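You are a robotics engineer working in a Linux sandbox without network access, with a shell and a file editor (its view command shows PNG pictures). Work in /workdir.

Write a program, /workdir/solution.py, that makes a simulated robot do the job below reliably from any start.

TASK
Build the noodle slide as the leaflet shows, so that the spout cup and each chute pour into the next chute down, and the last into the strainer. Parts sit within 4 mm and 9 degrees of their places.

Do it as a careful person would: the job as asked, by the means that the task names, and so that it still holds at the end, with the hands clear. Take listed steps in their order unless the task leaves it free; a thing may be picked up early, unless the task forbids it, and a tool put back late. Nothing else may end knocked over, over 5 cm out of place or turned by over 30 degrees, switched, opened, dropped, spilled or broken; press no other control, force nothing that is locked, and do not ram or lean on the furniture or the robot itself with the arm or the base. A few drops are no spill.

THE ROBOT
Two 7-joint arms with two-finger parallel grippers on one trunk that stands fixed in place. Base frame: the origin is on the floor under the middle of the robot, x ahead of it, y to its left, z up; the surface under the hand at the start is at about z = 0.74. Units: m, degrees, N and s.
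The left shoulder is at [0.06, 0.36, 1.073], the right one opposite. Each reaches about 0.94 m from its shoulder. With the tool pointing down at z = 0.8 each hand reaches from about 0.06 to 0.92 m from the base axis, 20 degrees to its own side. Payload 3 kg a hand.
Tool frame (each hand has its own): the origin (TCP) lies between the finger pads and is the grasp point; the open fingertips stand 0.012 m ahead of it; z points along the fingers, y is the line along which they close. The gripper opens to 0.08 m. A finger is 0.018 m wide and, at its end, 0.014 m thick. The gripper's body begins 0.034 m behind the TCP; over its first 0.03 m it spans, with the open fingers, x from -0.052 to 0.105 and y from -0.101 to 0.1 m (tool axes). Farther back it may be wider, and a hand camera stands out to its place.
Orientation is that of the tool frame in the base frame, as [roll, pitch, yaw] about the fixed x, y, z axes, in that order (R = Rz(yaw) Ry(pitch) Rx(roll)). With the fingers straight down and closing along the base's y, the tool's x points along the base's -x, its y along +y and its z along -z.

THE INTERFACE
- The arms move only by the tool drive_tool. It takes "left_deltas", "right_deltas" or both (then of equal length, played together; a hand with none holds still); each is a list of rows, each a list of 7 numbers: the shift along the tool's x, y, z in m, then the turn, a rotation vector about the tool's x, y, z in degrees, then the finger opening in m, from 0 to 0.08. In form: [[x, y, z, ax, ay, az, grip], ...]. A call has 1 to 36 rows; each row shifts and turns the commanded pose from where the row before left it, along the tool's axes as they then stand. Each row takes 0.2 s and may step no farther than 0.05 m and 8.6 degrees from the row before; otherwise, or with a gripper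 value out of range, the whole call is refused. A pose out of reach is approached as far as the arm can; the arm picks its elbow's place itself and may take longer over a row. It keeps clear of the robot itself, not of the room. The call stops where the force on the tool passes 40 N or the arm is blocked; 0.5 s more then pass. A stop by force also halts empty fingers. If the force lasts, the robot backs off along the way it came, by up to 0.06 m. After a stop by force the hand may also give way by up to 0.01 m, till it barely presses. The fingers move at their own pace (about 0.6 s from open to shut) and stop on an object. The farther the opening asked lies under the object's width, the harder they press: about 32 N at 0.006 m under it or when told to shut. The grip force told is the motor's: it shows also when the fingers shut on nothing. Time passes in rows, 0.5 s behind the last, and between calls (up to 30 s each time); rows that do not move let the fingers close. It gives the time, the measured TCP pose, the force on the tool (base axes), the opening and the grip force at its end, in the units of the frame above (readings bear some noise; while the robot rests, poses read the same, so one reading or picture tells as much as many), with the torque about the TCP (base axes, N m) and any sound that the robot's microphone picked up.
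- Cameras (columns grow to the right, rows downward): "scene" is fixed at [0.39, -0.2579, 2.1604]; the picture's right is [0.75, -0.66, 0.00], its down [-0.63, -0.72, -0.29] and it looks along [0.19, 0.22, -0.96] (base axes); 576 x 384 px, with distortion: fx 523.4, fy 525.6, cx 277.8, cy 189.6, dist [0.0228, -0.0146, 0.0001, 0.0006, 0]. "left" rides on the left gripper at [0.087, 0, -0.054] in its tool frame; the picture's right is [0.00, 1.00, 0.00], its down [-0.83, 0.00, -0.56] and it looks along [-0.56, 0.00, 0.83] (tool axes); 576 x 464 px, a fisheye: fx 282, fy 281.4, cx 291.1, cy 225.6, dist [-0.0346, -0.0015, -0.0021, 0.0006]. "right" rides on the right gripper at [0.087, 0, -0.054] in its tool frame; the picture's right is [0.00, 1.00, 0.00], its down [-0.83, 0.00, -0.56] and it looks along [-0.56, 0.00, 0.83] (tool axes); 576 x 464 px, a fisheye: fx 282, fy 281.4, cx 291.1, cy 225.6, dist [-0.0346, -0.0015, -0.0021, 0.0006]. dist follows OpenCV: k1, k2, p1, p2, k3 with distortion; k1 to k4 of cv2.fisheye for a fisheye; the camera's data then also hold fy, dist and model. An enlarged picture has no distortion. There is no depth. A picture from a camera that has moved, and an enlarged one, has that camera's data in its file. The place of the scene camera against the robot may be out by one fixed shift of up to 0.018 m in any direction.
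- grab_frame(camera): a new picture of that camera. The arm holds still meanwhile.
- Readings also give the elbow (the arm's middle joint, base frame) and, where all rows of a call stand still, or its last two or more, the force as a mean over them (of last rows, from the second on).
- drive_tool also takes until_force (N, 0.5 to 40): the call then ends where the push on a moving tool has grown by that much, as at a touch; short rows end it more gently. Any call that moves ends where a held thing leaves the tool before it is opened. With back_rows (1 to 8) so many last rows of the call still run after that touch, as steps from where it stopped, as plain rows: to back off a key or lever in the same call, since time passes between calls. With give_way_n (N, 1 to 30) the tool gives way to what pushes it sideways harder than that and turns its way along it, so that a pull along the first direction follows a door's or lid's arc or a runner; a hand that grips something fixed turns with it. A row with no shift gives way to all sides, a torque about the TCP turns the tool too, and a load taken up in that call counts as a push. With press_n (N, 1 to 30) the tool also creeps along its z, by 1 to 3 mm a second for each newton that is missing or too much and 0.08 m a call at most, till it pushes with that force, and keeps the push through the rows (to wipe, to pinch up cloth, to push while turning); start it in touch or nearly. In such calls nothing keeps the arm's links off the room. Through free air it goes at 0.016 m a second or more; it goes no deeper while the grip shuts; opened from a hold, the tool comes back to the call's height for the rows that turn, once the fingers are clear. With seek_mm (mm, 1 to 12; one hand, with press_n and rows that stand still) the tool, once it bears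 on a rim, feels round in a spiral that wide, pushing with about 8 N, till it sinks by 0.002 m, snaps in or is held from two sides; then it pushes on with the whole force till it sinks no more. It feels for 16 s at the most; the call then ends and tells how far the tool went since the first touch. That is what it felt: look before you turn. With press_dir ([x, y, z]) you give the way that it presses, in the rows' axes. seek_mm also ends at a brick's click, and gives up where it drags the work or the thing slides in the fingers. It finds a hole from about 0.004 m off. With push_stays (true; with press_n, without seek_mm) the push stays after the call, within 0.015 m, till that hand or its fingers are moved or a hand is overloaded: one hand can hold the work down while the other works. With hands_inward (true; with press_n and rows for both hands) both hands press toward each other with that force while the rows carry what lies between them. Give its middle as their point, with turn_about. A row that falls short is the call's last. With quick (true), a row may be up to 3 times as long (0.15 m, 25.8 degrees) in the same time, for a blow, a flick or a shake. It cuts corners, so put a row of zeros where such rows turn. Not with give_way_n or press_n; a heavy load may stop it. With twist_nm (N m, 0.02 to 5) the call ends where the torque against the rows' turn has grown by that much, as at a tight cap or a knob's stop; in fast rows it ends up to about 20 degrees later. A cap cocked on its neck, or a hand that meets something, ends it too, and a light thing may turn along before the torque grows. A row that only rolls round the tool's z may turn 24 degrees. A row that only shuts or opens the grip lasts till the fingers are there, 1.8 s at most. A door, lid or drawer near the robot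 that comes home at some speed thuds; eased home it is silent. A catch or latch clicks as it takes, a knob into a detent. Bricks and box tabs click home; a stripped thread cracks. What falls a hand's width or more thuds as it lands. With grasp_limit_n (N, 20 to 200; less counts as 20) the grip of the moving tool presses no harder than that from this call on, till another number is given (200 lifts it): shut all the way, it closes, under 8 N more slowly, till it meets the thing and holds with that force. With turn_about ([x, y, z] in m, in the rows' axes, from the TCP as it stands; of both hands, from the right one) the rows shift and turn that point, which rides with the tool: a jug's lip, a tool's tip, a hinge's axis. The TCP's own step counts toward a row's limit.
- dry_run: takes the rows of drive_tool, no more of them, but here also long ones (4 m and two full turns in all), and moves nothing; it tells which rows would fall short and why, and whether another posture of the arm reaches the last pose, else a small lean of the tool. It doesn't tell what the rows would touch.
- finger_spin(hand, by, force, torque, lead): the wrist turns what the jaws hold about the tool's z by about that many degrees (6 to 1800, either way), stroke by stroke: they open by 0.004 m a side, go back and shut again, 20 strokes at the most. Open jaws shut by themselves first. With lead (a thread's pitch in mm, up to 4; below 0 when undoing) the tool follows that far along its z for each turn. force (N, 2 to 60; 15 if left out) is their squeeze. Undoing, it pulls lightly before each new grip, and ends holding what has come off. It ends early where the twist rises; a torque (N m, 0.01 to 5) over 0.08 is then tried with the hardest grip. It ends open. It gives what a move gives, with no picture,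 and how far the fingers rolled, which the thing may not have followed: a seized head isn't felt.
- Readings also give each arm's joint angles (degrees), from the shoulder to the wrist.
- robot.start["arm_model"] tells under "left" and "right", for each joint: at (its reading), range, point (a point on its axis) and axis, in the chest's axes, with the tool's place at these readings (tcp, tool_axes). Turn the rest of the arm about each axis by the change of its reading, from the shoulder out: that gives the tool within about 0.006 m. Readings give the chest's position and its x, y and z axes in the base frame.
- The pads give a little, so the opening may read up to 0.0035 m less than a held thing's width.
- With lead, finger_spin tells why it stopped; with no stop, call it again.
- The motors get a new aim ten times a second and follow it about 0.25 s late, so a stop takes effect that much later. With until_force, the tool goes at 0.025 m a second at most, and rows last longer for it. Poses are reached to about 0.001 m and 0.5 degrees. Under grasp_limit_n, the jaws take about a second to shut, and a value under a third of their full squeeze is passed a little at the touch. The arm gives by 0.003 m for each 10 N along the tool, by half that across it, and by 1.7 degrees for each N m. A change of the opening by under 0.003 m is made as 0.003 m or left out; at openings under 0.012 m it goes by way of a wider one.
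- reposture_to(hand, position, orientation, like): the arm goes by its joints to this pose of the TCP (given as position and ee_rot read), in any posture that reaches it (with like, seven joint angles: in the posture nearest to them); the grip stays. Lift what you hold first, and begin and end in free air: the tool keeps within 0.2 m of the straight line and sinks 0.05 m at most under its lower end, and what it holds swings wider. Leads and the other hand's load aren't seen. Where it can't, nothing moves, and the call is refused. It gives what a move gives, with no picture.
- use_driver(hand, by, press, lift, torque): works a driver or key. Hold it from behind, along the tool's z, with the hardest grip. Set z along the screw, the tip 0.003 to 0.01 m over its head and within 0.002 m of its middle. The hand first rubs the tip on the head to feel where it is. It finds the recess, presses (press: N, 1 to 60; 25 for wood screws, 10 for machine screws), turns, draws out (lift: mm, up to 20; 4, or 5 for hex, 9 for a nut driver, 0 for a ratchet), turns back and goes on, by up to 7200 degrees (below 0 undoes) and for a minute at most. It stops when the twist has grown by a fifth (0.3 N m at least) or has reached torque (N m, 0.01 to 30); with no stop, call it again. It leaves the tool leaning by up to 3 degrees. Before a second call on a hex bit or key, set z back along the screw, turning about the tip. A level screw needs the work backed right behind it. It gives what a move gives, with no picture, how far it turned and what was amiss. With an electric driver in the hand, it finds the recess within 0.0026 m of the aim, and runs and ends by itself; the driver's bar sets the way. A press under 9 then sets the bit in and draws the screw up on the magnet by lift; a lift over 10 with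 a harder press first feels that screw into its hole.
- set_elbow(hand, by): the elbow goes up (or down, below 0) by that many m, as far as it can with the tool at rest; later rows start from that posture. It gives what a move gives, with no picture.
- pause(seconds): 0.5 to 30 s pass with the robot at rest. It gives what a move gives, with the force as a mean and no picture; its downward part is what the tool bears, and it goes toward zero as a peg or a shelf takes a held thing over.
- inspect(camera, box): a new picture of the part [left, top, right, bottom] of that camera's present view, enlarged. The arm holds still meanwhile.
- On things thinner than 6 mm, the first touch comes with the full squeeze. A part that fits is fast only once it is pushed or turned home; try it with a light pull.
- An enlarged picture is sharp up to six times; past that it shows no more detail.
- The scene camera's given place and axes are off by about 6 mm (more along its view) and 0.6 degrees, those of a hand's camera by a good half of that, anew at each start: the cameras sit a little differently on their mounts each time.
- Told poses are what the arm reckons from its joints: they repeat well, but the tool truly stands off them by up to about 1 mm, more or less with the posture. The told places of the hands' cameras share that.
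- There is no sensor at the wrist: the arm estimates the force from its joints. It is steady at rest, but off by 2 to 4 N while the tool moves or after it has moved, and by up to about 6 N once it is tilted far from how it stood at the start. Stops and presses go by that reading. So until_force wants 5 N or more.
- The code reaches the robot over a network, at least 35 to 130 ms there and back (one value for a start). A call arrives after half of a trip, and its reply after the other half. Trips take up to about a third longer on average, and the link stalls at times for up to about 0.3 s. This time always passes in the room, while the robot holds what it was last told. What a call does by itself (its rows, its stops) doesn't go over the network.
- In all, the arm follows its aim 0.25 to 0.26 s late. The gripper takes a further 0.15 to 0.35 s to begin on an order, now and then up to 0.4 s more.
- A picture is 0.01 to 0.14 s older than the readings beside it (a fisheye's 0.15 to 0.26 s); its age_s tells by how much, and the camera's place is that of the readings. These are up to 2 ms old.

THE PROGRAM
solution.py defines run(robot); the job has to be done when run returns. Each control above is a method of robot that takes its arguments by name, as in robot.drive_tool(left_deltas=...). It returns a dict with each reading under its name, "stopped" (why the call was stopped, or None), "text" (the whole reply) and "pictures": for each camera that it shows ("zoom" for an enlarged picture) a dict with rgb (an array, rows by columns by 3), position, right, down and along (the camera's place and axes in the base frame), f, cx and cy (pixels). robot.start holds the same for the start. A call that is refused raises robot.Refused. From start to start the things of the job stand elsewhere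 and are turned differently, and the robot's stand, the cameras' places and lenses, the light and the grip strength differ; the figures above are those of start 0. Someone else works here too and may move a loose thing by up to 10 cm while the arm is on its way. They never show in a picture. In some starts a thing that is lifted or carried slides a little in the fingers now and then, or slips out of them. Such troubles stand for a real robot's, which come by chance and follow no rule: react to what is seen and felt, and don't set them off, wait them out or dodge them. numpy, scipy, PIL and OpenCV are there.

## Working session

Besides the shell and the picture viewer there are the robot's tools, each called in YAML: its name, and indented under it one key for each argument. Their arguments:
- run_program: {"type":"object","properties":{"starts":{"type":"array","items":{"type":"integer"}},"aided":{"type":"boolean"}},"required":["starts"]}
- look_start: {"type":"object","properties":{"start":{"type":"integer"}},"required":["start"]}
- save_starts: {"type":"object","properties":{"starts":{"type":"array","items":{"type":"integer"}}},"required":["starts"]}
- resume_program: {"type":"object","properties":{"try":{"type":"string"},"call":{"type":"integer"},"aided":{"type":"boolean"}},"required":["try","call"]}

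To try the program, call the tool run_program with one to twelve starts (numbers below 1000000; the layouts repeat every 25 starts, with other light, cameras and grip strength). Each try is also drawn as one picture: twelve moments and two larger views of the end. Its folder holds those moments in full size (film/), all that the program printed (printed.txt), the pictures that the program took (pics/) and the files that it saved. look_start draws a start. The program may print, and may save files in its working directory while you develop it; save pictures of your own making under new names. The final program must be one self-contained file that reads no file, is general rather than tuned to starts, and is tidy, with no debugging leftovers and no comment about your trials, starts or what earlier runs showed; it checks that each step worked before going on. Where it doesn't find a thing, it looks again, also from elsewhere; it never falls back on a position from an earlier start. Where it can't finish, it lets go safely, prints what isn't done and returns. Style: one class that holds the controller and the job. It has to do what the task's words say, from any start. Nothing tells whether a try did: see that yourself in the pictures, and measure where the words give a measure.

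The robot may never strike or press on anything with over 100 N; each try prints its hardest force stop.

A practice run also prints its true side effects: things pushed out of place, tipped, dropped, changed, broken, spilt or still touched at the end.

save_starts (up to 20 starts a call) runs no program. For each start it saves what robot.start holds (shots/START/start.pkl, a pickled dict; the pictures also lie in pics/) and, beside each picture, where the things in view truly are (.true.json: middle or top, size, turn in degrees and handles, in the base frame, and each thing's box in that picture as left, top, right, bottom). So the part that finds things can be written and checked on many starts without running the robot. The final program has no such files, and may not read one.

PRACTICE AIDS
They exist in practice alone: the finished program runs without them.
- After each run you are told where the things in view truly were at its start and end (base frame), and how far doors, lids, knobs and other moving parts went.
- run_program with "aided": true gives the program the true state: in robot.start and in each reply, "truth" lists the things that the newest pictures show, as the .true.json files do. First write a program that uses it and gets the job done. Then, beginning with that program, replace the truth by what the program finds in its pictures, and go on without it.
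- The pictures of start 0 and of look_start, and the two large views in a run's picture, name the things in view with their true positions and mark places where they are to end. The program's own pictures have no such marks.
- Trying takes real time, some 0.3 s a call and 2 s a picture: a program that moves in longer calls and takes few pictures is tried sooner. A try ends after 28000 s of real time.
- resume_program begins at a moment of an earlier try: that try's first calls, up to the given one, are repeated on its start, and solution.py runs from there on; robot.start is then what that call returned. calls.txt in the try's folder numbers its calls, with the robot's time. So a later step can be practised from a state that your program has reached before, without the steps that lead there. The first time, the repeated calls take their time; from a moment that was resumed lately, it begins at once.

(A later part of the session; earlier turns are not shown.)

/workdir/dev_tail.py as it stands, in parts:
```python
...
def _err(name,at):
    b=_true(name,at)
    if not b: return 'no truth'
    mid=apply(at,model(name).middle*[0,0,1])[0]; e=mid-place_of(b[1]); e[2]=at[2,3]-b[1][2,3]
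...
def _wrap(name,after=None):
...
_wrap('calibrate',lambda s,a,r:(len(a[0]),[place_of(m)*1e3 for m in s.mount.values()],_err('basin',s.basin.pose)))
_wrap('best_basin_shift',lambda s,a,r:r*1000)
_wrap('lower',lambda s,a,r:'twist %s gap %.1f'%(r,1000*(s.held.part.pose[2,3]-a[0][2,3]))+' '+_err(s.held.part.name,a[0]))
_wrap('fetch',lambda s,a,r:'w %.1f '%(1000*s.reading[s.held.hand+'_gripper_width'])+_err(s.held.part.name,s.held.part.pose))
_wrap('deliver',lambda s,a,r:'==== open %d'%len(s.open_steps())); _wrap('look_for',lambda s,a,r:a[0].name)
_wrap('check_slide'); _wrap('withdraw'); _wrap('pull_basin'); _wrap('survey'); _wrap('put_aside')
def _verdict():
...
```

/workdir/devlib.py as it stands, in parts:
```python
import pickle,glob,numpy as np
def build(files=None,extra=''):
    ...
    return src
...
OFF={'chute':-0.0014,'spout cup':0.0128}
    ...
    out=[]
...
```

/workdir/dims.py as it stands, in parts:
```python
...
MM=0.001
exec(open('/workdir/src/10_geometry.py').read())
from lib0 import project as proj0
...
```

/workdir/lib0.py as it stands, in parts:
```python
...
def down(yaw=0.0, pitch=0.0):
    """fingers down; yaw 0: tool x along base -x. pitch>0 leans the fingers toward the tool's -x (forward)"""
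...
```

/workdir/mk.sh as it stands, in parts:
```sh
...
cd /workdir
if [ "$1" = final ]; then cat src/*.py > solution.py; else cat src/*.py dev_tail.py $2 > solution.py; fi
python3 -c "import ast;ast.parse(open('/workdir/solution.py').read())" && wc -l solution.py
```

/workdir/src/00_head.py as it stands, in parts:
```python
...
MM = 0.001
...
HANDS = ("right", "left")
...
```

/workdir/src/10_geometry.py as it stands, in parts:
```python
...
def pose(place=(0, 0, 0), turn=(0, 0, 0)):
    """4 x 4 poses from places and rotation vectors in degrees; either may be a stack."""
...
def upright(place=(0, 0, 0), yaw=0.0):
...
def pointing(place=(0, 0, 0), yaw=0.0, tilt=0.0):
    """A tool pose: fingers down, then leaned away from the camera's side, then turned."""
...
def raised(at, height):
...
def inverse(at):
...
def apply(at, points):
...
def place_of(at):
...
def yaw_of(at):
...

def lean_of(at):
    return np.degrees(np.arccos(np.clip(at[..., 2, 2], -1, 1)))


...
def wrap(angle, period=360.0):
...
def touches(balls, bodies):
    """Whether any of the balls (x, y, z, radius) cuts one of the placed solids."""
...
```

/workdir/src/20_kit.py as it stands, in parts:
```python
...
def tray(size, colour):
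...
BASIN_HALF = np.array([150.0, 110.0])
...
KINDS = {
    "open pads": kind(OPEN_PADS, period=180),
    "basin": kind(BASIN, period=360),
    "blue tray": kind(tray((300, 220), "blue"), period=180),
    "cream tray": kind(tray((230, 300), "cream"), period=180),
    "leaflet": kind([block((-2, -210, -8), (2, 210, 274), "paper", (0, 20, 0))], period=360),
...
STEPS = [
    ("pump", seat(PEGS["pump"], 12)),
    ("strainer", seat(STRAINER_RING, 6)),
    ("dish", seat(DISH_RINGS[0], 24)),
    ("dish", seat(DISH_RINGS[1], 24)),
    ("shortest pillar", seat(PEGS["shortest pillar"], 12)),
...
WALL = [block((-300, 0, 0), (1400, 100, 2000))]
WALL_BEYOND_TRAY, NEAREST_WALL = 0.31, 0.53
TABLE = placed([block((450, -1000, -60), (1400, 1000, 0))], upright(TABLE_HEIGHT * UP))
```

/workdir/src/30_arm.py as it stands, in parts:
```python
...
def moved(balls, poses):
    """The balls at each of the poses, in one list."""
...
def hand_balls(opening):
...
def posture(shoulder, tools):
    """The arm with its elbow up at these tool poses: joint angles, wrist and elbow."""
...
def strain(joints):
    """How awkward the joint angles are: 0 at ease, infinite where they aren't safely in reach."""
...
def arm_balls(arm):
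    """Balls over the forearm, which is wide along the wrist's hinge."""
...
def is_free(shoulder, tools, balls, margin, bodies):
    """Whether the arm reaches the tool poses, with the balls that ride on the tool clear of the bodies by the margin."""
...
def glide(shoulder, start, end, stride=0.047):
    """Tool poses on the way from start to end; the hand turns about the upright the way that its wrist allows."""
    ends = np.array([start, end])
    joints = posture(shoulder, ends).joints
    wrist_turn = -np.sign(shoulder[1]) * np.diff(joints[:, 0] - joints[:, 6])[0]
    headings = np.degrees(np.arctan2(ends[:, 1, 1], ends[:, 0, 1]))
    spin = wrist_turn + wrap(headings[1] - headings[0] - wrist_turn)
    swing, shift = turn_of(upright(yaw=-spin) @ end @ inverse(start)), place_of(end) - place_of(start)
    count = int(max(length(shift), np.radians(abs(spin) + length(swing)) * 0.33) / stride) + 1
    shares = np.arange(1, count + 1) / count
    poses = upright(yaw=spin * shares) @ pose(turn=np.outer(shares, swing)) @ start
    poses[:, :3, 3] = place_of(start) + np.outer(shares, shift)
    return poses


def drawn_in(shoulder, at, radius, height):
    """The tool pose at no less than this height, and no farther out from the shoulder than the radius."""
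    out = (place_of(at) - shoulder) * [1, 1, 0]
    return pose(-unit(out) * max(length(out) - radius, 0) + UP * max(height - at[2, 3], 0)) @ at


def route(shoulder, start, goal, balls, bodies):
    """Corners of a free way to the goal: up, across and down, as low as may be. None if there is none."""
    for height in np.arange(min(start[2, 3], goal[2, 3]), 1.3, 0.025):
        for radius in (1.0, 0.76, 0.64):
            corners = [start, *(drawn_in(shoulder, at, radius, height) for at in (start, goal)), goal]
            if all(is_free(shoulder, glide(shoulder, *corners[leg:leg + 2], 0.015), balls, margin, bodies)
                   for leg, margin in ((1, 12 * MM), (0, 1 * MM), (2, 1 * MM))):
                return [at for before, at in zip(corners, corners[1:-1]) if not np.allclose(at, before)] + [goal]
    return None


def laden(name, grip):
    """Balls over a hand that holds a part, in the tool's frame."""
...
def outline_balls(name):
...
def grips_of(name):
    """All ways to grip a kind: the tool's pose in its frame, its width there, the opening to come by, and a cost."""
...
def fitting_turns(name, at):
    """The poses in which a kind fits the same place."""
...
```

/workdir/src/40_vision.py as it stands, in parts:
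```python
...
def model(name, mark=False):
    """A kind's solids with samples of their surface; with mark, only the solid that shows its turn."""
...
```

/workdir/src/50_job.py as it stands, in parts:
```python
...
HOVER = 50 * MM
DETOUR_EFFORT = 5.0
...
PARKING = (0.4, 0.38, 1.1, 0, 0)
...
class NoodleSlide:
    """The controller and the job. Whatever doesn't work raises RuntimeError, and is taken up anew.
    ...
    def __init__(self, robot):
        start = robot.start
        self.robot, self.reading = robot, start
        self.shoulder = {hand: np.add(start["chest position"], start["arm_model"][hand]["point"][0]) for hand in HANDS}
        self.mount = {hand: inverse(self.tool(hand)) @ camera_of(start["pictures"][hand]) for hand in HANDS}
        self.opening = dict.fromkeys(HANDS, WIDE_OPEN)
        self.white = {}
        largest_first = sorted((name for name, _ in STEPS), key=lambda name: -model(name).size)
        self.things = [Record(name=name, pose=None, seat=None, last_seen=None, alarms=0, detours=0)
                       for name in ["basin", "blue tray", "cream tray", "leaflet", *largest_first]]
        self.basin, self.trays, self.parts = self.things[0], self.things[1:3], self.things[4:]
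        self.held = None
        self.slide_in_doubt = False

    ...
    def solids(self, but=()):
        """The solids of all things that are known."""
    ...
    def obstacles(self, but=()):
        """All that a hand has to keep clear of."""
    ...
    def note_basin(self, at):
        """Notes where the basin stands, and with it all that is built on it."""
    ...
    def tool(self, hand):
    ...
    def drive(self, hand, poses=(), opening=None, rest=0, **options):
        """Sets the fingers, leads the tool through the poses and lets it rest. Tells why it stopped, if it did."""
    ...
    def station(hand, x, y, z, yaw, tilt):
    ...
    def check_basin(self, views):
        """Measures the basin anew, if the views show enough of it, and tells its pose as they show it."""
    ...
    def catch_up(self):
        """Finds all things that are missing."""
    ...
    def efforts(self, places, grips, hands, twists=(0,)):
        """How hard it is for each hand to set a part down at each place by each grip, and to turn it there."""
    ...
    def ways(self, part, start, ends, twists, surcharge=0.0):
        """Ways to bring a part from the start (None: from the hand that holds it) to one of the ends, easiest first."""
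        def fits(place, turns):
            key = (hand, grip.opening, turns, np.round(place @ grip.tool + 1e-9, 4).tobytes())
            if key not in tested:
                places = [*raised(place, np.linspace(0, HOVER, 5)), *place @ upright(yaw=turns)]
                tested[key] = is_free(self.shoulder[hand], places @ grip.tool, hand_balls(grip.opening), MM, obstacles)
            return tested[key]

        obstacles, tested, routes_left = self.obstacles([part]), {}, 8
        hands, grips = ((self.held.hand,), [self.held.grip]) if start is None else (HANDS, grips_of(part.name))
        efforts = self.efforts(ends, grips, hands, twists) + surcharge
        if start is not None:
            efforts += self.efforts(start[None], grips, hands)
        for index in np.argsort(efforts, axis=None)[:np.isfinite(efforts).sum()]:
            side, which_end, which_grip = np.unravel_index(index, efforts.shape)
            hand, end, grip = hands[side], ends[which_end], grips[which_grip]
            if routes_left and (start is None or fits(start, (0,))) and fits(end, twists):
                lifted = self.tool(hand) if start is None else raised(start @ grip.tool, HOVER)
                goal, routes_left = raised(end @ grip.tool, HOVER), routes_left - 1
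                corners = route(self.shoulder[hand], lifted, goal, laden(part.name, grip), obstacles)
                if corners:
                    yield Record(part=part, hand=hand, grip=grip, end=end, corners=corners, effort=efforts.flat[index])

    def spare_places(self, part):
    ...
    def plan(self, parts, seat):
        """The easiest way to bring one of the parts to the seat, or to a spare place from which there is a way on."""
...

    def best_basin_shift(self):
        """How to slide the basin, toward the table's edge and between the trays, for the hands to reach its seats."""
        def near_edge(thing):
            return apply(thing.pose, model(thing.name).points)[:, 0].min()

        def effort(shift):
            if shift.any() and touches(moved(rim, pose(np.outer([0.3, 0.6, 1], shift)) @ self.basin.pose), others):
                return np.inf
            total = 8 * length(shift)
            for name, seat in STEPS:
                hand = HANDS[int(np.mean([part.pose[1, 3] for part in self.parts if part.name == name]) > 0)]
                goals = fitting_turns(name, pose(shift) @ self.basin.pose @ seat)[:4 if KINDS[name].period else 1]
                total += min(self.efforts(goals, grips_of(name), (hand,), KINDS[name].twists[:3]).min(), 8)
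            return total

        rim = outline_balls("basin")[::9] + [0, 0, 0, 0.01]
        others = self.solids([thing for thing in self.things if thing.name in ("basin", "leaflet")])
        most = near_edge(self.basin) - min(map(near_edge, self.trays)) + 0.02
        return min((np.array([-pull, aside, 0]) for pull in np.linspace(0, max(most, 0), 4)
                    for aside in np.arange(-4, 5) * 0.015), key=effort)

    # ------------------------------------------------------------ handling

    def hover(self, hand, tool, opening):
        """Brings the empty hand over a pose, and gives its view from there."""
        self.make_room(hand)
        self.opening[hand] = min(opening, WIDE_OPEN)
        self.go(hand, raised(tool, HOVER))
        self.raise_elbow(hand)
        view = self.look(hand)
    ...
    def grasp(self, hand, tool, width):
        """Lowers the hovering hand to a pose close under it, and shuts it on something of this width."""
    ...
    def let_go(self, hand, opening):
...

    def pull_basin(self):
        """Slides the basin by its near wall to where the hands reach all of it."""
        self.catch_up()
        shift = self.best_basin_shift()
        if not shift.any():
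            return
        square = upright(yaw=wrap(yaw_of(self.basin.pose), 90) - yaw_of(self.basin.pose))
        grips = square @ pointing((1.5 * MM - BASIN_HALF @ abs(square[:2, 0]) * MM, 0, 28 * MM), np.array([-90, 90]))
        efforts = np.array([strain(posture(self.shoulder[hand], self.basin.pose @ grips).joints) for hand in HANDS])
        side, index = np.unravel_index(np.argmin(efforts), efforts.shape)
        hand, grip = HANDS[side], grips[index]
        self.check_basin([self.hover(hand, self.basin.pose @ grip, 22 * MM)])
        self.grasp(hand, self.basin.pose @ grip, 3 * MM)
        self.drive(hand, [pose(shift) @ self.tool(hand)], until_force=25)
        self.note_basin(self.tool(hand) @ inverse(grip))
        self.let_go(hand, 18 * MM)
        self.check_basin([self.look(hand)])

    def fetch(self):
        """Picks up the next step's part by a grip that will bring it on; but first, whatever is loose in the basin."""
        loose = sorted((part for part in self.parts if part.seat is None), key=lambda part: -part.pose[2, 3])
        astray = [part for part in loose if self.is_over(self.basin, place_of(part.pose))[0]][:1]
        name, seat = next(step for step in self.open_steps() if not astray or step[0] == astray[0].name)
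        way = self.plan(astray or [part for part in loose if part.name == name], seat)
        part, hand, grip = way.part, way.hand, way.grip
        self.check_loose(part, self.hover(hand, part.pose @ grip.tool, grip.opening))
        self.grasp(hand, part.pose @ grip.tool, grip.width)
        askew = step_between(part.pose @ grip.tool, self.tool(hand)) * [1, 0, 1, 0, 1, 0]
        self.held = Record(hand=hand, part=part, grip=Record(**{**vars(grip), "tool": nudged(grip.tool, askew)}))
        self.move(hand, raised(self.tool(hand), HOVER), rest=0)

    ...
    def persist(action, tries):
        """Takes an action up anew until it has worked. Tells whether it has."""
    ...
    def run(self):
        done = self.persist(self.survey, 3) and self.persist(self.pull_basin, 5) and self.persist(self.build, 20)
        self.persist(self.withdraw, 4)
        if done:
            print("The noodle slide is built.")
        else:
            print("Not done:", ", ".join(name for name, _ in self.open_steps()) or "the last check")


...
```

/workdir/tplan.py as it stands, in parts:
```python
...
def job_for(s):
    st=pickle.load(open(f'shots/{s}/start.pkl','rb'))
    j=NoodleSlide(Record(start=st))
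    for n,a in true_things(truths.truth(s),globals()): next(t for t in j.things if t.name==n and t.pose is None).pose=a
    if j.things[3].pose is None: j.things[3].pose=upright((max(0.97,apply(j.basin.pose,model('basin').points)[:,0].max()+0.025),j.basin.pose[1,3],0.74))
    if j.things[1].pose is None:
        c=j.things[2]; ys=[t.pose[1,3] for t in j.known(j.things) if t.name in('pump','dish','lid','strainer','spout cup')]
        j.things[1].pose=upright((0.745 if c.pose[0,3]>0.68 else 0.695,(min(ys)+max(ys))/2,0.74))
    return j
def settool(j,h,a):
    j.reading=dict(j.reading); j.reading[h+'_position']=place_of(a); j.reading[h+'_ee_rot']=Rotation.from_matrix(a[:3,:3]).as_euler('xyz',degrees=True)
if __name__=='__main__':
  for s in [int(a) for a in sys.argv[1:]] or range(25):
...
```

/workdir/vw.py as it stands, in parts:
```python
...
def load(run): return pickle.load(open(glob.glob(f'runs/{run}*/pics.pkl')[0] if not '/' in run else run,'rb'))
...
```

```bash
cd /workdir && cat > t15.py <<'E'
from tplan import *
import tplan
def why(sh,start,goal,balls,bodies):
    print('start',place_of(start),posture(sh,start).joints,'goal',place_of(goal),posture(sh,goal).joints)
    for height in (0.95,1.05,1.15):
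        for radius in (1.0,0.64):
            c=[start,*(drawn_in(sh,at,radius,height) for at in (start,goal)),goal]; out=[]
            for leg,m in ((0,1e-3),(1,12e-3),(2,1e-3)):
                g=glide(sh,*c[leg:leg+2],0.015); arm=posture(sh,g); st=strain(arm.joints)
                out.append(('J',arm.joints[np.argmax(st)]) if not np.isfinite(st).all() else 'hand' if touches(moved(balls+[0,0,0,m],g),bodies+TABLE) else ('arm',[i for i,b in enumerate(bodies+TABLE) if touches(arm_balls(arm),[b])],len(bodies)) if touches(arm_balls(arm),bodies+TABLE) else 'ok')
            print(height,radius,out)
old=NoodleSlide.way_to
def way_to(j,h,goal):
    r=old(j,h,goal)
    if not r: why(j.shoulder[h],j.tool(h),goal,hand_balls(j.opening[h]),j.obstacles())
    return r
NoodleSlide.way_to=way_to
src=open('tplan.py').read(); exec(src[src.index("if __name__"):])
E
python3 t15.py 5 19; python3 - <<'E'
from tplan import *
j=job_for(6)
for t in j.things: print(t.name,place_of(t.pose),round(yaw_of(t.pose)))
E
```

```text
start [ 0.71 -0.12  0.95] [  38.43   46.57    0.     71.24  -15.45   46.53 -136.45] goal [0.68 0.27 0.84] [  4.89  36.05   0.   100.32 -19.61  14.83 -28.73]
0.95 1.0 ['ok', ('J', array([   7.8 ,   15.67,    0.  ,  126.49,  -33.07,   10.85, -131.48])), ('J', array([   1.8 ,   18.03,    0.  ,  122.67,  -19.82,   10.06, -106.78]))]
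0.95 0.64 ['ok', ('J', array([   7.47,   14.13,    0.  ,  128.53,  -32.72,   10.42, -129.45])), ('J', array([   1.8 ,   18.03,    0.  ,  122.67,  -19.82,   10.06, -106.78]))]
1.05 1.0 ['ok', 'ok', ('J', array([   4.59,   13.62,    0.  ,  128.11,  -29.17,    9.85, -132.11]))]
1.05 0.64 ['ok', 'ok', ('J', array([   4.59,   13.62,    0.  ,  128.11,  -29.17,    9.85, -132.11]))]
1.15 1.0 ['ok', 'ok', ('J', array([   5.61,   11.89,    0.  ,  128.91,  -28.93,   10.97, -138.6 ]))]
1.15 0.64 ['ok', 'ok', ('J', array([   5.61,   11.89,    0.  ,  128.91,  -28.93,   10.97, -138.6 ]))]
5 shift [-0.1  0. ] t1: chute:l-30/4.8@-15!R1 t7
start [ 0.65 -0.09  0.98] [  37.4    41.09    0.     71.73    0.     67.18 -150.6 ] goal [0.55 0.41 0.98] [-15.14   2.94   0.   129.58  33.6   60.72  54.65]
0.95 1.0 ['ok', 'hand', 'ok']
0.95 0.64 ['ok', 'hand', 'ok']
1.05 1.0 ['ok', 'hand', 'ok']
1.05 0.64 ['ok', 'hand', 'ok']
1.15 1.0 ['ok', 'hand', 'ok']
1.15 0.64 ['ok', 'hand', 'ok']
19 shift [-0.09  0.03] t2: tallest p:l-30/0.4!R1 t10
basin [ 0.79 -0.02  0.74] -167
blue tray [ 0.74 -0.38  0.74] 0
cream tray [0.71 0.29 0.74] 0
leaflet [ 0.98 -0.02  0.74] 0
tallest pillar [0.62 0.41 0.74] 0
chute [0.71 0.19 0.74] 0
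chute [0.71 0.26 0.74] 0
chute [0.71 0.34 0.74] 0
tall pillar [0.68 0.41 0.74] 0
spout cup [ 0.93 -0.36  0.74] 84
short pillar [0.74 0.41 0.74] 0
strainer [ 0.76 -0.36  0.74] -98
pump [ 0.94 -0.44  0.74] 55
lid [ 0.73 -0.44  0.74] -179
dish [ 0.65 -0.31  0.74] 10
dish [ 0.61 -0.45  0.74] -59
shortest pillar [0.79 0.41 0.74] 0
```

```bash
cd /workdir && cat > t16.py <<'E'
from tplan import *
j=job_for(6); sh=j.best_basin_shift(); j.note_basin(pose(sh)@j.basin.pose)
for h in HANDS: settool(j,h,j.station(h,*PARKING))
p=[t for t in j.parts if t.name=='pump'][0]; G=grips_of('pump')
e=j.efforts(p.pose[None],G,('right',))[0,0]; ob=j.obstacles([p])
for i in np.argsort(e)[:24]:
    g=G[i]; tools=raised(p.pose,np.linspace(0,HOVER,5))@g.tool
    print('%.1f'%e[i],'tilt %.0f'%((180-lean_of(g.tool))*np.sign(-g.tool[2,0])),'yaw %.0f'%yaw_of(tools[0]),g.opening,is_free(j.shoulder['right'],tools,hand_balls(g.opening),MM,ob),posture(j.shoulder['right'],tools[0]).joints)
goals=fitting_turns('pump',j.basin.pose@STEPS[0][1])
print(place_of(goals[0]),j.efforts(goals,G,HANDS,KINDS['pump'].twists).min((1,2)))
old=route
def route(*a):
    r=old(*a); print('route',place_of(a[1]),place_of(a[2]),bool(r),posture(a[0],a[2]).joints); return r
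try: j.plan([p],STEPS[0][1])
except Exception as x: print(x)
E
python3 t16.py
```

```text
5.1 tilt -50 yaw -35 0.0625 False [  -4.49   80.88    0.     42.47  -65.87   25.22 -103.87]
5.2 tilt -40 yaw -20 0.0625 False [  -5.88   80.32    0.     43.88  -28.98   18.89 -141.66]
5.7 tilt -50 yaw -20 0.0625 False [  -4.92   80.36    0.     49.93  -86.57   11.52 -146.93]
6.0 tilt -40 yaw -5 0.0625 False [  -5.34   79.56    0.     47.27    0.97   13.17 -181.21]
6.1 tilt 40 yaw 160 0.0625 False [ -5.88  80.32   0.    43.88 -28.98  18.89  38.34]
6.1 tilt 40 yaw -170 0.0625 False [ -4.95  80.41   0.    43.58  29.92  19.41 -39.82]
6.1 tilt -50 yaw -35 0.0525 False [  -4.49   80.88    0.     42.47  -65.87   25.22 -103.87]
6.2 tilt -40 yaw -20 0.0525 False [  -5.88   80.32    0.     43.88  -28.98   18.89 -141.66]
6.3 tilt 40 yaw 175 0.0625 False [-5.34 79.56  0.   47.27  0.97 13.17 -1.21]
6.3 tilt -50 yaw 25 0.0625 True [ -6.42  81.14   0.    41.78  65.22  26.1  102.78]
6.5 tilt 50 yaw 145 0.0625 False [ -4.49  80.88   0.    42.47 -65.87  25.22  76.13]
6.7 tilt 50 yaw -155 0.0625 False [ -6.42  81.14   0.    41.78  65.22  26.1  -77.22]
6.7 tilt -50 yaw -20 0.0525 False [  -4.92   80.36    0.     49.93  -86.57   11.52 -146.93]
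6.9 tilt 50 yaw -170 0.0625 False [ -5.8   80.24   0.    49.89  85.5   12.08 -35.59]
7.0 tilt -40 yaw -5 0.0525 False [  -5.34   79.56    0.     47.27    0.97   13.17 -181.21]
7.1 tilt 40 yaw 160 0.0525 False [ -5.88  80.32   0.    43.88 -28.98  18.89  38.34]
7.1 tilt 40 yaw -170 0.0525 True [ -4.95  80.41   0.    43.58  29.92  19.41 -39.82]
7.1 tilt 50 yaw 160 0.0625 False [ -4.92  80.36   0.    49.93 -86.57  11.52  33.07]
7.3 tilt 40 yaw 175 0.0525 False [-5.34 79.56  0.   47.27  0.97 13.17 -1.21]
7.3 tilt -50 yaw 25 0.0525 True [ -6.42  81.14   0.    41.78  65.22  26.1  102.78]
7.5 tilt 50 yaw 145 0.0525 False [ -4.49  80.88   0.    42.47 -65.87  25.22  76.13]
7.7 tilt 50 yaw -155 0.0525 False [ -6.42  81.14   0.    41.78  65.22  26.1  -77.22]
7.9 tilt 50 yaw -170 0.0525 False [ -5.8   80.24   0.    49.89  85.5   12.08 -35.59]
8.1 tilt 50 yaw 160 0.0525 False [ -4.92  80.36   0.    49.93 -86.57  11.52  33.07]
[0.85 0.01 0.75] [inf inf]
there is no way to bring the pump to its seat
```

```bash
cd /workdir && cat > t17.py <<'E'
from tplan import *
import json
imgs=[]
for s in map(int,sys.argv[1:]):
    st=pickle.load(open(f'shots/{s}/start.pkl','rb')); p=st['pictures']['scene']; j=job_for(s)
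    img=cv2.resize(p['rgb'][...,::-1].copy(),None,fx=1.5,fy=1.5,interpolation=cv2.INTER_CUBIC)
    R=np.array([p['right'],p['down'],p['along']]); K=np.array([[p['f'],0,p['cx']],[0,p['fy'],p['cy']],[0,0,1]])
    edge=min(apply(t.pose,model(t.name).points)[:,0].min() for t in j.trays)
    for k,d in enumerate((0,0.05,0.1)):
        pts=np.array([[edge-d,y,0.74] for y in np.linspace(-0.6,0.6,40)])
        uv=cv2.projectPoints((pts-p['position'])@R.T,np.zeros(3),np.zeros(3),K,np.array(p['dist'],float))[0][:,0]
        for u in uv: cv2.circle(img,tuple(int(x*1.5) for x in u),1,[(0,0,255),(0,255,0),(255,0,255)][k],-1)
    cv2.putText(img,'%d edge %.3f'%(s,edge),(5,20),0,0.7,(0,255,255),2); imgs.append(img)
cv2.imwrite('v/a.png',np.vstack([np.hstack(imgs[i:i+2]) for i in range(0,len(imgs),2)]))
E
python3 t17.py 6 10 18 0
```

```text
(no output)
```

View /workdir/v/a.png

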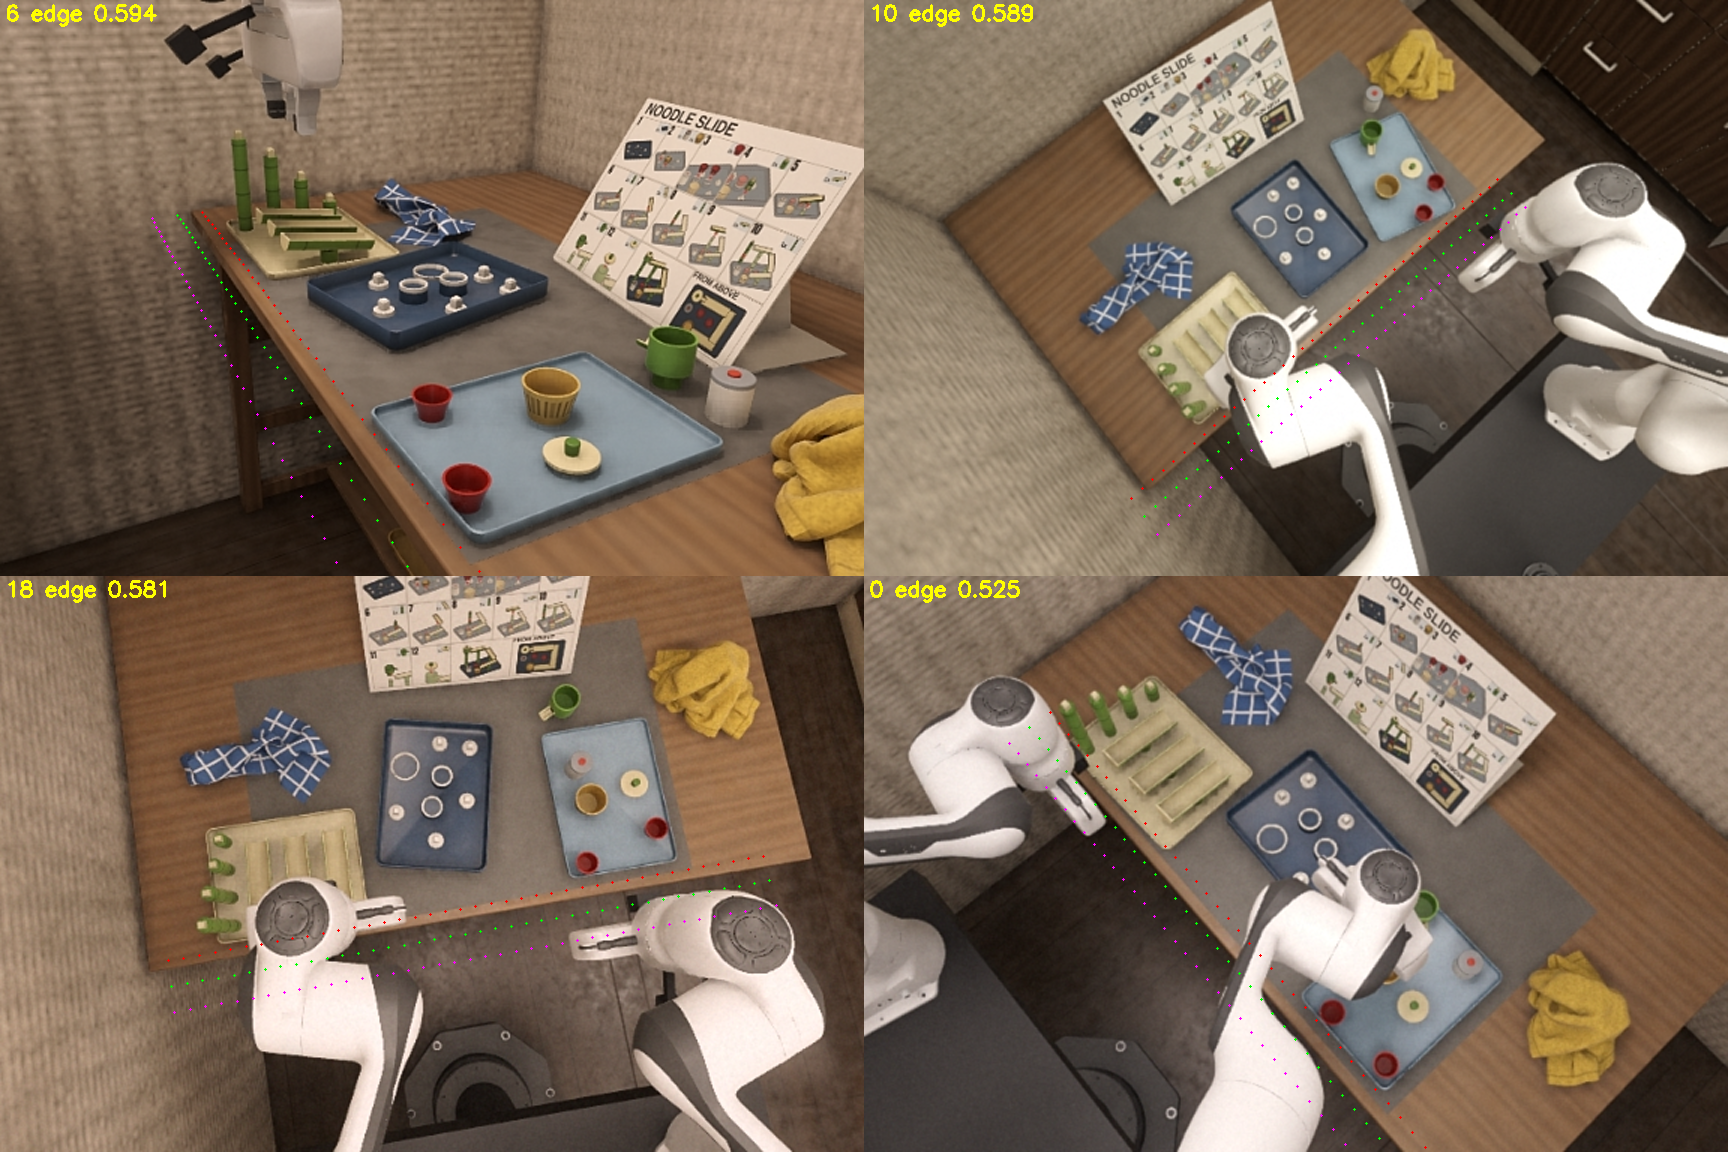

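```bash
cd /workdir && cat > t18.py <<'E'
from tplan import *
j=job_for(6)
for name,z in (('pump',0.752),('tallest pillar',0.752),('spout cup',0.922),('lid',0.977),('strainer',0.746)):
    print(name,[ '%.2f:%.1f'%(d,j.efforts(fitting_turns(name,upright((0.06+d,-0.36,z))),grips_of(name),('right',),KINDS[name].twists).min()) for d in np.arange(0.74,0.9,0.02)])
def total(j,at,detail=False):
    out=[]
    for name,seat in STEPS:
        hand = HANDS[int(np.mean([part.pose[1, 3] for part in j.parts if part.name == name]) > 0)]
        goals=fitting_turns(name,at@seat)[:4 if KINDS[name].period else 1]
        e=j.efforts(goals,grips_of(name),HANDS,KINDS[name].twists).min((1,2)); e[1-HANDS.index(hand)]+=DETOUR_EFFORT
        out.append(min(e.min(),30))
    return np.array(out)
rim = outline_balls("basin")[::9] + [0, 0, 0, 0.01]
for s in (6,10,15,18,19,23,3,11,1):
    j=job_for(s); others=j.solids([j.basin,j.things[3]])
    edge=min(apply(t.pose,model(t.name).points)[:,0].min() for t in j.trays)-0.02
    print(s,place_of(j.basin.pose),round(yaw_of(j.basin.pose)))
    for turn in (0,-28,28,-60,60,-90,90):
        best=None
        at0=j.basin.pose@upright(yaw=turn)
        most=apply(at0,model('basin').points)[:,0].min()-edge+0.02*abs(np.sin(np.radians(2*yaw_of(at0))))
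        for aside in np.arange(-6,7)*0.02:
            at=pose((-most,aside,0))@at0
            if touches(moved(rim,at),others): continue
            t=total(j,at)
            if best is None or t.sum()<best[0].sum(): best=(t,aside)
        if best: print('   ',turn,'pull %.2f aside %.2f'%(most,best[1]),'sum %.1f'%best[0].sum(),np.round(best[0],1)[[0,1,5,7,9,10,11,12]])
E
python3 t18.py
```

```text
pump ['0.74:0.0', '0.76:0.0', '0.78:0.1', '0.80:0.5', '0.82:0.8', '0.84:2.0', '0.86:inf', '0.88:inf', '0.90:inf']
tallest pillar ['0.74:0.0', '0.76:0.0', '0.78:0.1', '0.80:0.1', '0.82:0.3', '0.84:0.6', '0.86:0.7', '0.88:2.1', '0.90:2.8']
spout cup ['0.74:0.0', '0.76:0.0', '0.78:0.0', '0.80:0.1', '0.82:0.2', '0.84:0.2', '0.86:0.4', '0.88:0.7', '0.90:2.5']
lid ['0.74:0.0', '0.76:0.0', '0.78:0.1', '0.80:0.1', '0.82:0.2', '0.84:0.3', '0.86:0.4', '0.88:0.6', '0.90:1.9']
strainer ['0.74:0.0', '0.76:0.0', '0.78:0.0', '0.80:0.1', '0.82:0.1', '0.84:0.4', '0.86:1.4', '0.88:4.1', '0.90:inf']
6 [ 0.79 -0.02  0.74] -167
    0 pull 0.06 aside -0.06 sum 10.5 [2.6 0.1 0.  0.  1.  5.3 0.2 0.2]
    -28 pull 0.06 aside 0.00 sum 5.1 [2.6 0.4 0.  0.  0.1 1.8 0.1 0.1]
    28 pull 0.06 aside -0.04 sum 12.1 [2.4 0.  0.  0.1 5.  3.  0.4 0.4]
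    -60 pull 0.06 aside -0.04 sum 2.5 [0.1 0.1 0.1 0.  0.1 2.  0.  0. ]
    60 pull 0.08 aside -0.06 sum 6.4 [0.1 0.  0.  0.1 5.  0.3 0.2 0.2]
    -90 pull 0.09 aside -0.02 sum 0.2 [0.  0.  0.1 0.  0.  0.1 0.  0. ]
    90 pull 0.09 aside -0.02 sum 1.5 [0.  0.  0.  0.4 0.4 0.  0.1 0.1]
10 [ 0.8  -0.13  0.74] 178
    0 pull 0.08 aside 0.02 sum 6.4 [0.4 0.  0.  0.  0.4 5.1 0.  0.1]
    -28 pull 0.07 aside 0.00 sum 6.1 [0.1 0.1 0.1 0.  0.4 5.  0.  0. ]
    28 pull 0.07 aside 0.02 sum 14.8 [1.9 0.  0.  0.1 5.  5.3 0.2 0.2]
    -60 pull 0.08 aside 0.00 sum 3.5 [0.  0.  0.3 0.  0.1 2.6 0.  0. ]
    60 pull 0.08 aside 0.00 sum 11.3 [0.1 0.  0.  0.5 5.  2.3 0.1 0.2]
    -90 pull 0.11 aside 0.02 sum 2.1 [0.  0.  1.7 0.  0.  0.1 0.  0. ]
    90 pull 0.11 aside 0.02 sum 2.9 [0.  0.  0.  0.4 1.8 0.  0.  0. ]
15 [0.78 0.04 0.74] -171
    0 pull 0.12 aside -0.08 sum 0.6 [0.1 0.  0.  0.  0.  0.4 0.  0. ]
    -28 pull 0.11 aside -0.04 sum 0.4 [0.1 0.  0.  0.  0.  0.2 0.  0. ]
    28 pull 0.11 aside -0.02 sum 2.6 [1.9 0.  0.  0.  0.  0.2 0.2 0.2]
    -60 pull 0.12 aside -0.02 sum 0.1 [0. 0. 0. 0. 0. 0. 0. 0.]
    60 pull 0.14 aside -0.02 sum 0.5 [0.1 0.  0.  0.  0.  0.  0.2 0.2]
    -90 pull 0.15 aside -0.04 sum 0.0 [0. 0. 0. 0. 0. 0. 0. 0.]
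    90 pull 0.15 aside -0.04 sum 0.1 [0. 0. 0. 0. 0. 0. 0. 0.]
18 [0.81 0.03 0.74] 167
    0 pull 0.09 aside -0.06 sum 3.2 [1.3 0.1 0.  0.  0.1 1.5 0.  0.1]
    -28 pull 0.08 aside -0.04 sum 1.0 [0.1 0.2 0.  0.  0.  0.7 0.  0. ]
    28 pull 0.08 aside -0.06 sum 7.3 [3.7 0.1 0.  0.  0.2 2.5 0.2 0.2]
    -60 pull 0.11 aside -0.02 sum 0.0 [0. 0. 0. 0. 0. 0. 0. 0.]
    60 pull 0.09 aside -0.04 sum 10.8 [3.8 0.  0.  0.  5.  0.7 0.5 0.4]
    -90 pull 0.12 aside -0.02 sum 0.7 [0.  0.  0.7 0.  0.  0.  0.  0. ]
    90 pull 0.12 aside -0.02 sum 1.7 [0.4 0.  0.  0.  0.6 0.1 0.3 0.3]
19 [ 0.76 -0.06  0.74] 172
    0 pull 0.10 aside 0.06 sum 0.2 [0.1 0.  0.  0.  0.  0.1 0.  0. ]
    -28 pull 0.10 aside 0.02 sum 0.3 [0.  0.  0.  0.  0.  0.3 0.  0. ]
    28 pull 0.09 aside 0.04 sum 1.0 [0.4 0.  0.  0.  0.  0.4 0.1 0.1]
    -90 pull 0.13 aside 0.02 sum 0.0 [0. 0. 0. 0. 0. 0. 0. 0.]
    90 pull 0.13 aside 0.02 sum 0.0 [0. 0. 0. 0. 0. 0. 0. 0.]
23 [ 0.78 -0.06  0.74] 166
    0 pull 0.11 aside 0.02 sum 0.3 [0.1 0.  0.  0.  0.  0.2 0.  0. ]
    -28 pull 0.11 aside 0.00 sum 0.4 [0.  0.  0.  0.  0.  0.4 0.  0. ]
    28 pull 0.11 aside 0.02 sum 0.8 [0.2 0.  0.  0.  0.  0.5 0.  0. ]
    -60 pull 0.14 aside 0.00 sum 0.0 [0. 0. 0. 0. 0. 0. 0. 0.]
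    -90 pull 0.14 aside 0.00 sum 0.1 [0. 0. 0. 0. 0. 0. 0. 0.]
    90 pull 0.14 aside 0.00 sum 0.2 [0.  0.  0.  0.  0.1 0.  0.  0. ]
3 [ 0.83 -0.    0.74] -10
    0 pull 0.10 aside 0.00 sum 6.8 [0.  0.  0.1 6.  0.  0.  0.  0. ]
    28 pull 0.10 aside 0.04 sum 1.1 [0.  0.  0.3 0.3 0.  0.  0.  0. ]
    -90 pull 0.13 aside 0.02 sum 2.1 [0.8 0.  0.  0.  0.4 0.  0.4 0.4]
    90 pull 0.13 aside 0.02 sum 0.4 [0.  0.  0.3 0.  0.  0.  0.  0. ]
11 [ 0.79 -0.08  0.74] -90
    0 pull 0.11 aside 0.00 sum 1.3 [0.  0.  0.  0.1 0.8 0.  0.  0.1]
    60 pull 0.06 aside 0.00 sum 11.3 [0.  0.  0.8 5.1 0.2 0.  0.  0. ]
    -90 pull 0.07 aside 0.04 sum 4.9 [2.4 0.1 0.  0.  0.1 2.1 0.1 0.1]
    90 pull 0.07 aside 0.04 sum 4.8 [0.  0.  0.4 3.5 0.  0.  0.  0. ]
1 [0.76 0.06 0.74] -91
    0 pull 0.14 aside 0.02 sum 0.5 [0.1 0.  0.  0.  0.  0.  0.2 0.2]
    -90 pull 0.10 aside -0.02 sum 0.6 [0.4 0.1 0.  0.  0.  0.1 0.  0. ]
    90 pull 0.10 aside -0.02 sum 0.0 [0. 0. 0. 0. 0. 0. 0. 0.]
```

View /workdir/runs/020_start9/film.png

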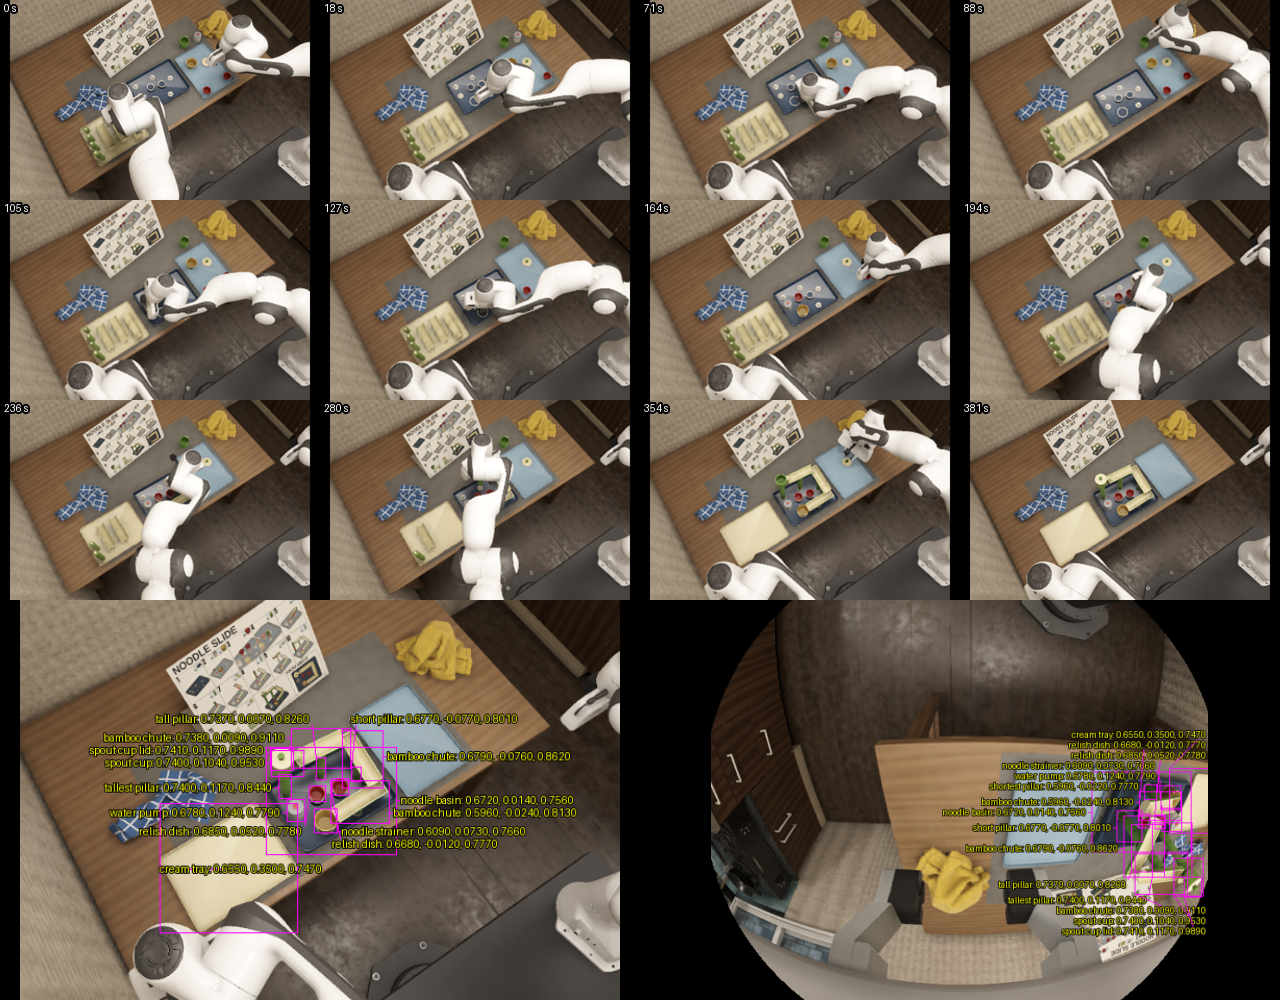

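```bash
cd /workdir && python3 - <<'E'
def rep(a,b):
    global s
    assert s.count(a)==1,a
    s=s.replace(a,b)
p='src/30_arm.py'; s=open(p).read()
rep('''def drawn_in(shoulder, at, radius, height):
    """The tool pose at no less than this height, and no farther out from the shoulder than the radius."""
    out = (place_of(at) - shoulder) * [1, 1, 0]
''','''def drawn_in(shoulder, at, radius, height, plumb):
    """The tool pose at no less than this height, no farther out than the radius and, if asked, pointing down."""
    out = (place_of(at) - shoulder) * [1, 1, 0]
    at = pointing(place_of(at), heading_of(at)) if plumb else at
''')
rep('''        for radius in (1.0, 0.76, 0.64):
            corners = [start, *(drawn_in(shoulder, at, radius, height) for at in (start, goal)), goal]''','''        for radius, plumb in ((1.0, False), (0.76, False), (0.64, False), (0.74, True)):
            corners = [start, *(drawn_in(shoulder, at, radius, height, plumb) for at in (start, goal)), goal]''')
rep('''    ends = np.array([start, end])
    joints = posture(shoulder, ends).joints
''','''    joints = posture(shoulder, np.array([start, end])).joints
''')
rep('''    headings = np.degrees(np.arctan2(ends[:, 1, 1], ends[:, 0, 1]))
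    spin = wrist_turn + wrap(headings[1] - headings[0] - wrist_turn)''','''    spin = wrist_turn + wrap(heading_of(end) - heading_of(start) - wrist_turn)''')
open(p,'w').write(s)
p='src/10_geometry.py'; s=open(p).read()
rep('''def lean_of(at):''','''def heading_of(tool):
    return np.degrees(np.arctan2(-tool[0, 1], tool[1, 1]))


def lean_of(at):''')
open(p,'w').write(s)
p='src/50_job.py'; s=open(p).read()
rep('''                corners = route(self.shoulder[hand], lifted, goal, laden(part.name, grip), obstacles)
                if corners:
''','''                corners = route(self.shoulder[hand], lifted, goal, laden(part.name, grip), obstacles)
                if corners and (start is None or route(self.shoulder[hand], self.station(hand, *PARKING), lifted,
                                                       hand_balls(grip.opening), obstacles)):
''')
i=s.index('    def best_basin_shift(self):'); k=s.index('    # ------------------------------------------------------------ handling')
s=s[:i]+'''    def building_effort(self, basin):
        """Roughly how hard the hands would find it to reach all seats, with the basin at this pose."""
        total = 0
        for name, seat in STEPS:
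            goals = fitting_turns(name, basin @ seat)[:4 if KINDS[name].period else 1]
            efforts = self.efforts(goals, grips_of(name), HANDS, KINDS[name].twists).min((1, 2))
            on_the_left = np.mean([part.pose[1, 3] for part in self.parts if part.name == name]) > 0
            total += min(*efforts + DETOUR_EFFORT * np.array([on_the_left, not on_the_left]), 30)
        return total

    def basin_slides(self):
        """Free paths on which the basin slides to the table's near edge and turns there, the most useful first."""
        def near_edge(name, at):
            return apply(at, model(name).points)[:, 0].min()

        def at_the_edge(at):
            return pose((min(table_edge - near_edge("basin", at), 0), 0, 0)) @ at

        table_edge = min(near_edge(tray.name, tray.pose) for tray in self.trays) - TRAY_FROM_EDGE
        rim, others, slides = outline_balls("basin")[::9] + [0, 0, 0, 6 * MM], self.solids([self.basin]), []
        start, shares = self.basin.pose, np.linspace(0, 1, 7)[1:]
        for aside in np.arange(-4, 5) * 0.02:
            pulled = at_the_edge(pose((0, aside, 0)) @ start)
            for turn in range(-90, 91, 30):
                end = at_the_edge(pulled @ upright(yaw=turn))
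                path = pose(np.outer(shares, place_of(pulled) - place_of(start))) @ start
                if turn:
                    turning = pose(np.outer(shares, place_of(end) - place_of(pulled))) @ pulled
                    path = np.vstack([path, turning @ upright(yaw=shares * turn)])
                if not touches(moved(rim, path[1:]), others):
                    slides.append((self.building_effort(end) + 4 * abs(aside) + (abs(turn) / 90 + 1) * bool(turn), path))
        staying = self.building_effort(start) - 0.5
        return [path for effort, path in sorted(slides, key=lambda slide: slide[0]) if effort < staying]

'''+s[k:]
i=s.index('    def pull_basin(self):'); k=s.index('    def fetch(self):')
s=s[:i]+'''    def slide_basin(self, hand, grip, path):
        self.check_basin([self.hover(hand, self.basin.pose @ grip, 22 * MM)])
        self.grasp(hand, self.basin.pose @ grip, 3 * MM)
        stopped = self.drive(hand, path @ grip, until_force=25)
        self.note_basin(self.tool(hand) @ inverse(grip))
        self.slide_in_doubt = True
        self.let_go(hand, 18 * MM)
        if stopped:
            raise RuntimeError("the basin didn't slide freely")

    def draw_basin_near(self):
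        """Slides the basin by its near wall to where the hands reach all of it."""
        self.catch_up()
        square = upright(yaw=wrap(yaw_of(self.basin.pose), 90) - yaw_of(self.basin.pose))
        grips = square @ pointing((1.5 * MM - BASIN_HALF @ abs(square[:2, 0]) * MM, 0, 28 * MM), np.array([-90, 90]))
        obstacles = self.obstacles([self.basin])
        for path in self.basin_slides():
            tools = np.vstack([[self.basin.pose], path])[:, None] @ grips
            efforts = np.array([strain(posture(self.shoulder[hand], tools).joints).max(0) for hand in HANDS])
            side, which = np.unravel_index(np.argmin(efforts), efforts.shape)
            if is_free(self.shoulder[HANDS[side]], tools[:, which], hand_balls(22 * MM), 3 * MM, obstacles):
                return self.slide_basin(HANDS[side], grips[which], path)

'''+s[k:]
rep("self.persist(self.pull_basin, 5)","self.persist(self.draw_basin_near, 5)")
open(p,'w').write(s)
p='src/20_kit.py'; s=open(p).read()
rep('''WALL_BEYOND_TRAY, NEAREST_WALL = 0.31, 0.53
''','''WALL_BEYOND_TRAY, NEAREST_WALL = 0.31, 0.53
TRAY_FROM_EDGE = 0.015
''')
open(p,'w').write(s)
p='tplan.py'; s=open(p).read()
rep('''    sh=j.best_basin_shift()
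    j.note_basin(pose(sh)@j.basin.pose)
    out=f'{s} shift {sh[:2]} t{time.time()-t0:.0f}:'
''','''    b0=j.basin.pose; j.slide_basin=lambda h,g,path:(j.note_basin(path[-1]),h)[1]; h=j.draw_basin_near()
    out=f'{s} {h} shift {(place_of(j.basin.pose)-place_of(b0))[:2]} turn {wrap(yaw_of(j.basin.pose)-yaw_of(b0)):.0f} t{time.time()-t0:.0f}:'
''')
open(p,'w').write(s)
p='dev_tail.py'; s=open(p).read()
rep("_wrap('best_basin_shift',lambda s,a,r:r*1000)\n","_wrap('slide_basin',lambda s,a,r:(a[0],place_of(a[2][-1]),yaw_of(a[2][-1]),_err('basin',s.basin.pose)))\n")
rep("_wrap('pull_basin')","_wrap('draw_basin_near')")
open(p,'w').write(s)
E
./mk.sh; (python3 tplan.py $(seq 0 2 24) > r1.txt 2>&1 &) ; python3 tplan.py $(seq 1 2 23) > r2.txt 2>&1; sleep 25; cat r1.txt r2.txt | sort -n
```

```text
1659 solution.py
0 right shift [-0.14  0.  ] turn 0 t1: t6
1 right shift [-0.13  0.04] turn 0 t1: spout cup:r-40/4.8 t6
2 right shift [-0.14  0.  ] turn 0 t1: t5
3 None shift [0. 0.] turn 0 t0: shortest *:l-50/7.0 chute*:l10/6.7 short pillar:NONE chute:NONE chute:l-30/3.1@15 t14
4 left shift [-0.1  0. ] turn 0 t1: t6
5 left shift [-0.09  0.  ] turn 0 t0: chute*:l0/5.0 t12
6 None shift [0. 0.] turn 0 t0: pump:NONE strainer:r-40/4.1 tall pill:l-30/2.9B chute:l-30/4.7@15 tallest pillar:NONE spout cup*:r-40/10.2 t45
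7 right shift [-0.11  0.  ] turn 0 t0: spout cup*:r-30/5.5 t7
8 left shift [-0.13  0.  ] turn 0 t1: t8
9 right shift [-0.11  0.  ] turn 0 t1: t6
10 None shift [0. 0.] turn 0 t0: pump:NONE tall pill*:l0/5.0 chute*:l-10/5.2 tallest p*:l0/5.6 t12
11 left shift [-0.1  0. ] turn 0 t1: pump:r-40/5.4 chute*:l-10/5.5 spout cup*:r-50/8.2 t16
12 right shift [-0.12 -0.04] turn 0 t1: spout cup*:r0/5.0 t11
13 left shift [-0.12  0.  ] turn 0 t1: chute:r0/3.0@45 chute:l0/3.3@-30 t8
14 right shift [-0.15  0.  ] turn 0 t0: chute:l10/3.2@-15 t6
15 left shift [-0.11 -0.06] turn 0 t2: chute:l0/3.0@45 chute:l0/4.1@-30 t6
16 left shift [-0.12 -0.02] turn 0 t2: t6
17 right shift [-0.13 -0.02] turn 0 t1: chute:l0/5.8N@-45 t12
18 None shift [0. 0.] turn 0 t0: pump:NONE strainer*:r0/12.3 strainer:l-50/7.3 tallest pillar:NONE spout cup:r40/9.3 t31
19 left shift [-0.09  0.02] turn 0 t1: t11
20 left shift [-0.1  0. ] turn 0 t1: spout cup:r30/3.4 t6
21 right shift [-0.12 -0.02] turn 0 t0: chute:l0/3.0N@15 spout cup*:r-30/7.6 t8
23 left shift [-0.09  0.02] turn 0 t2: t14
```

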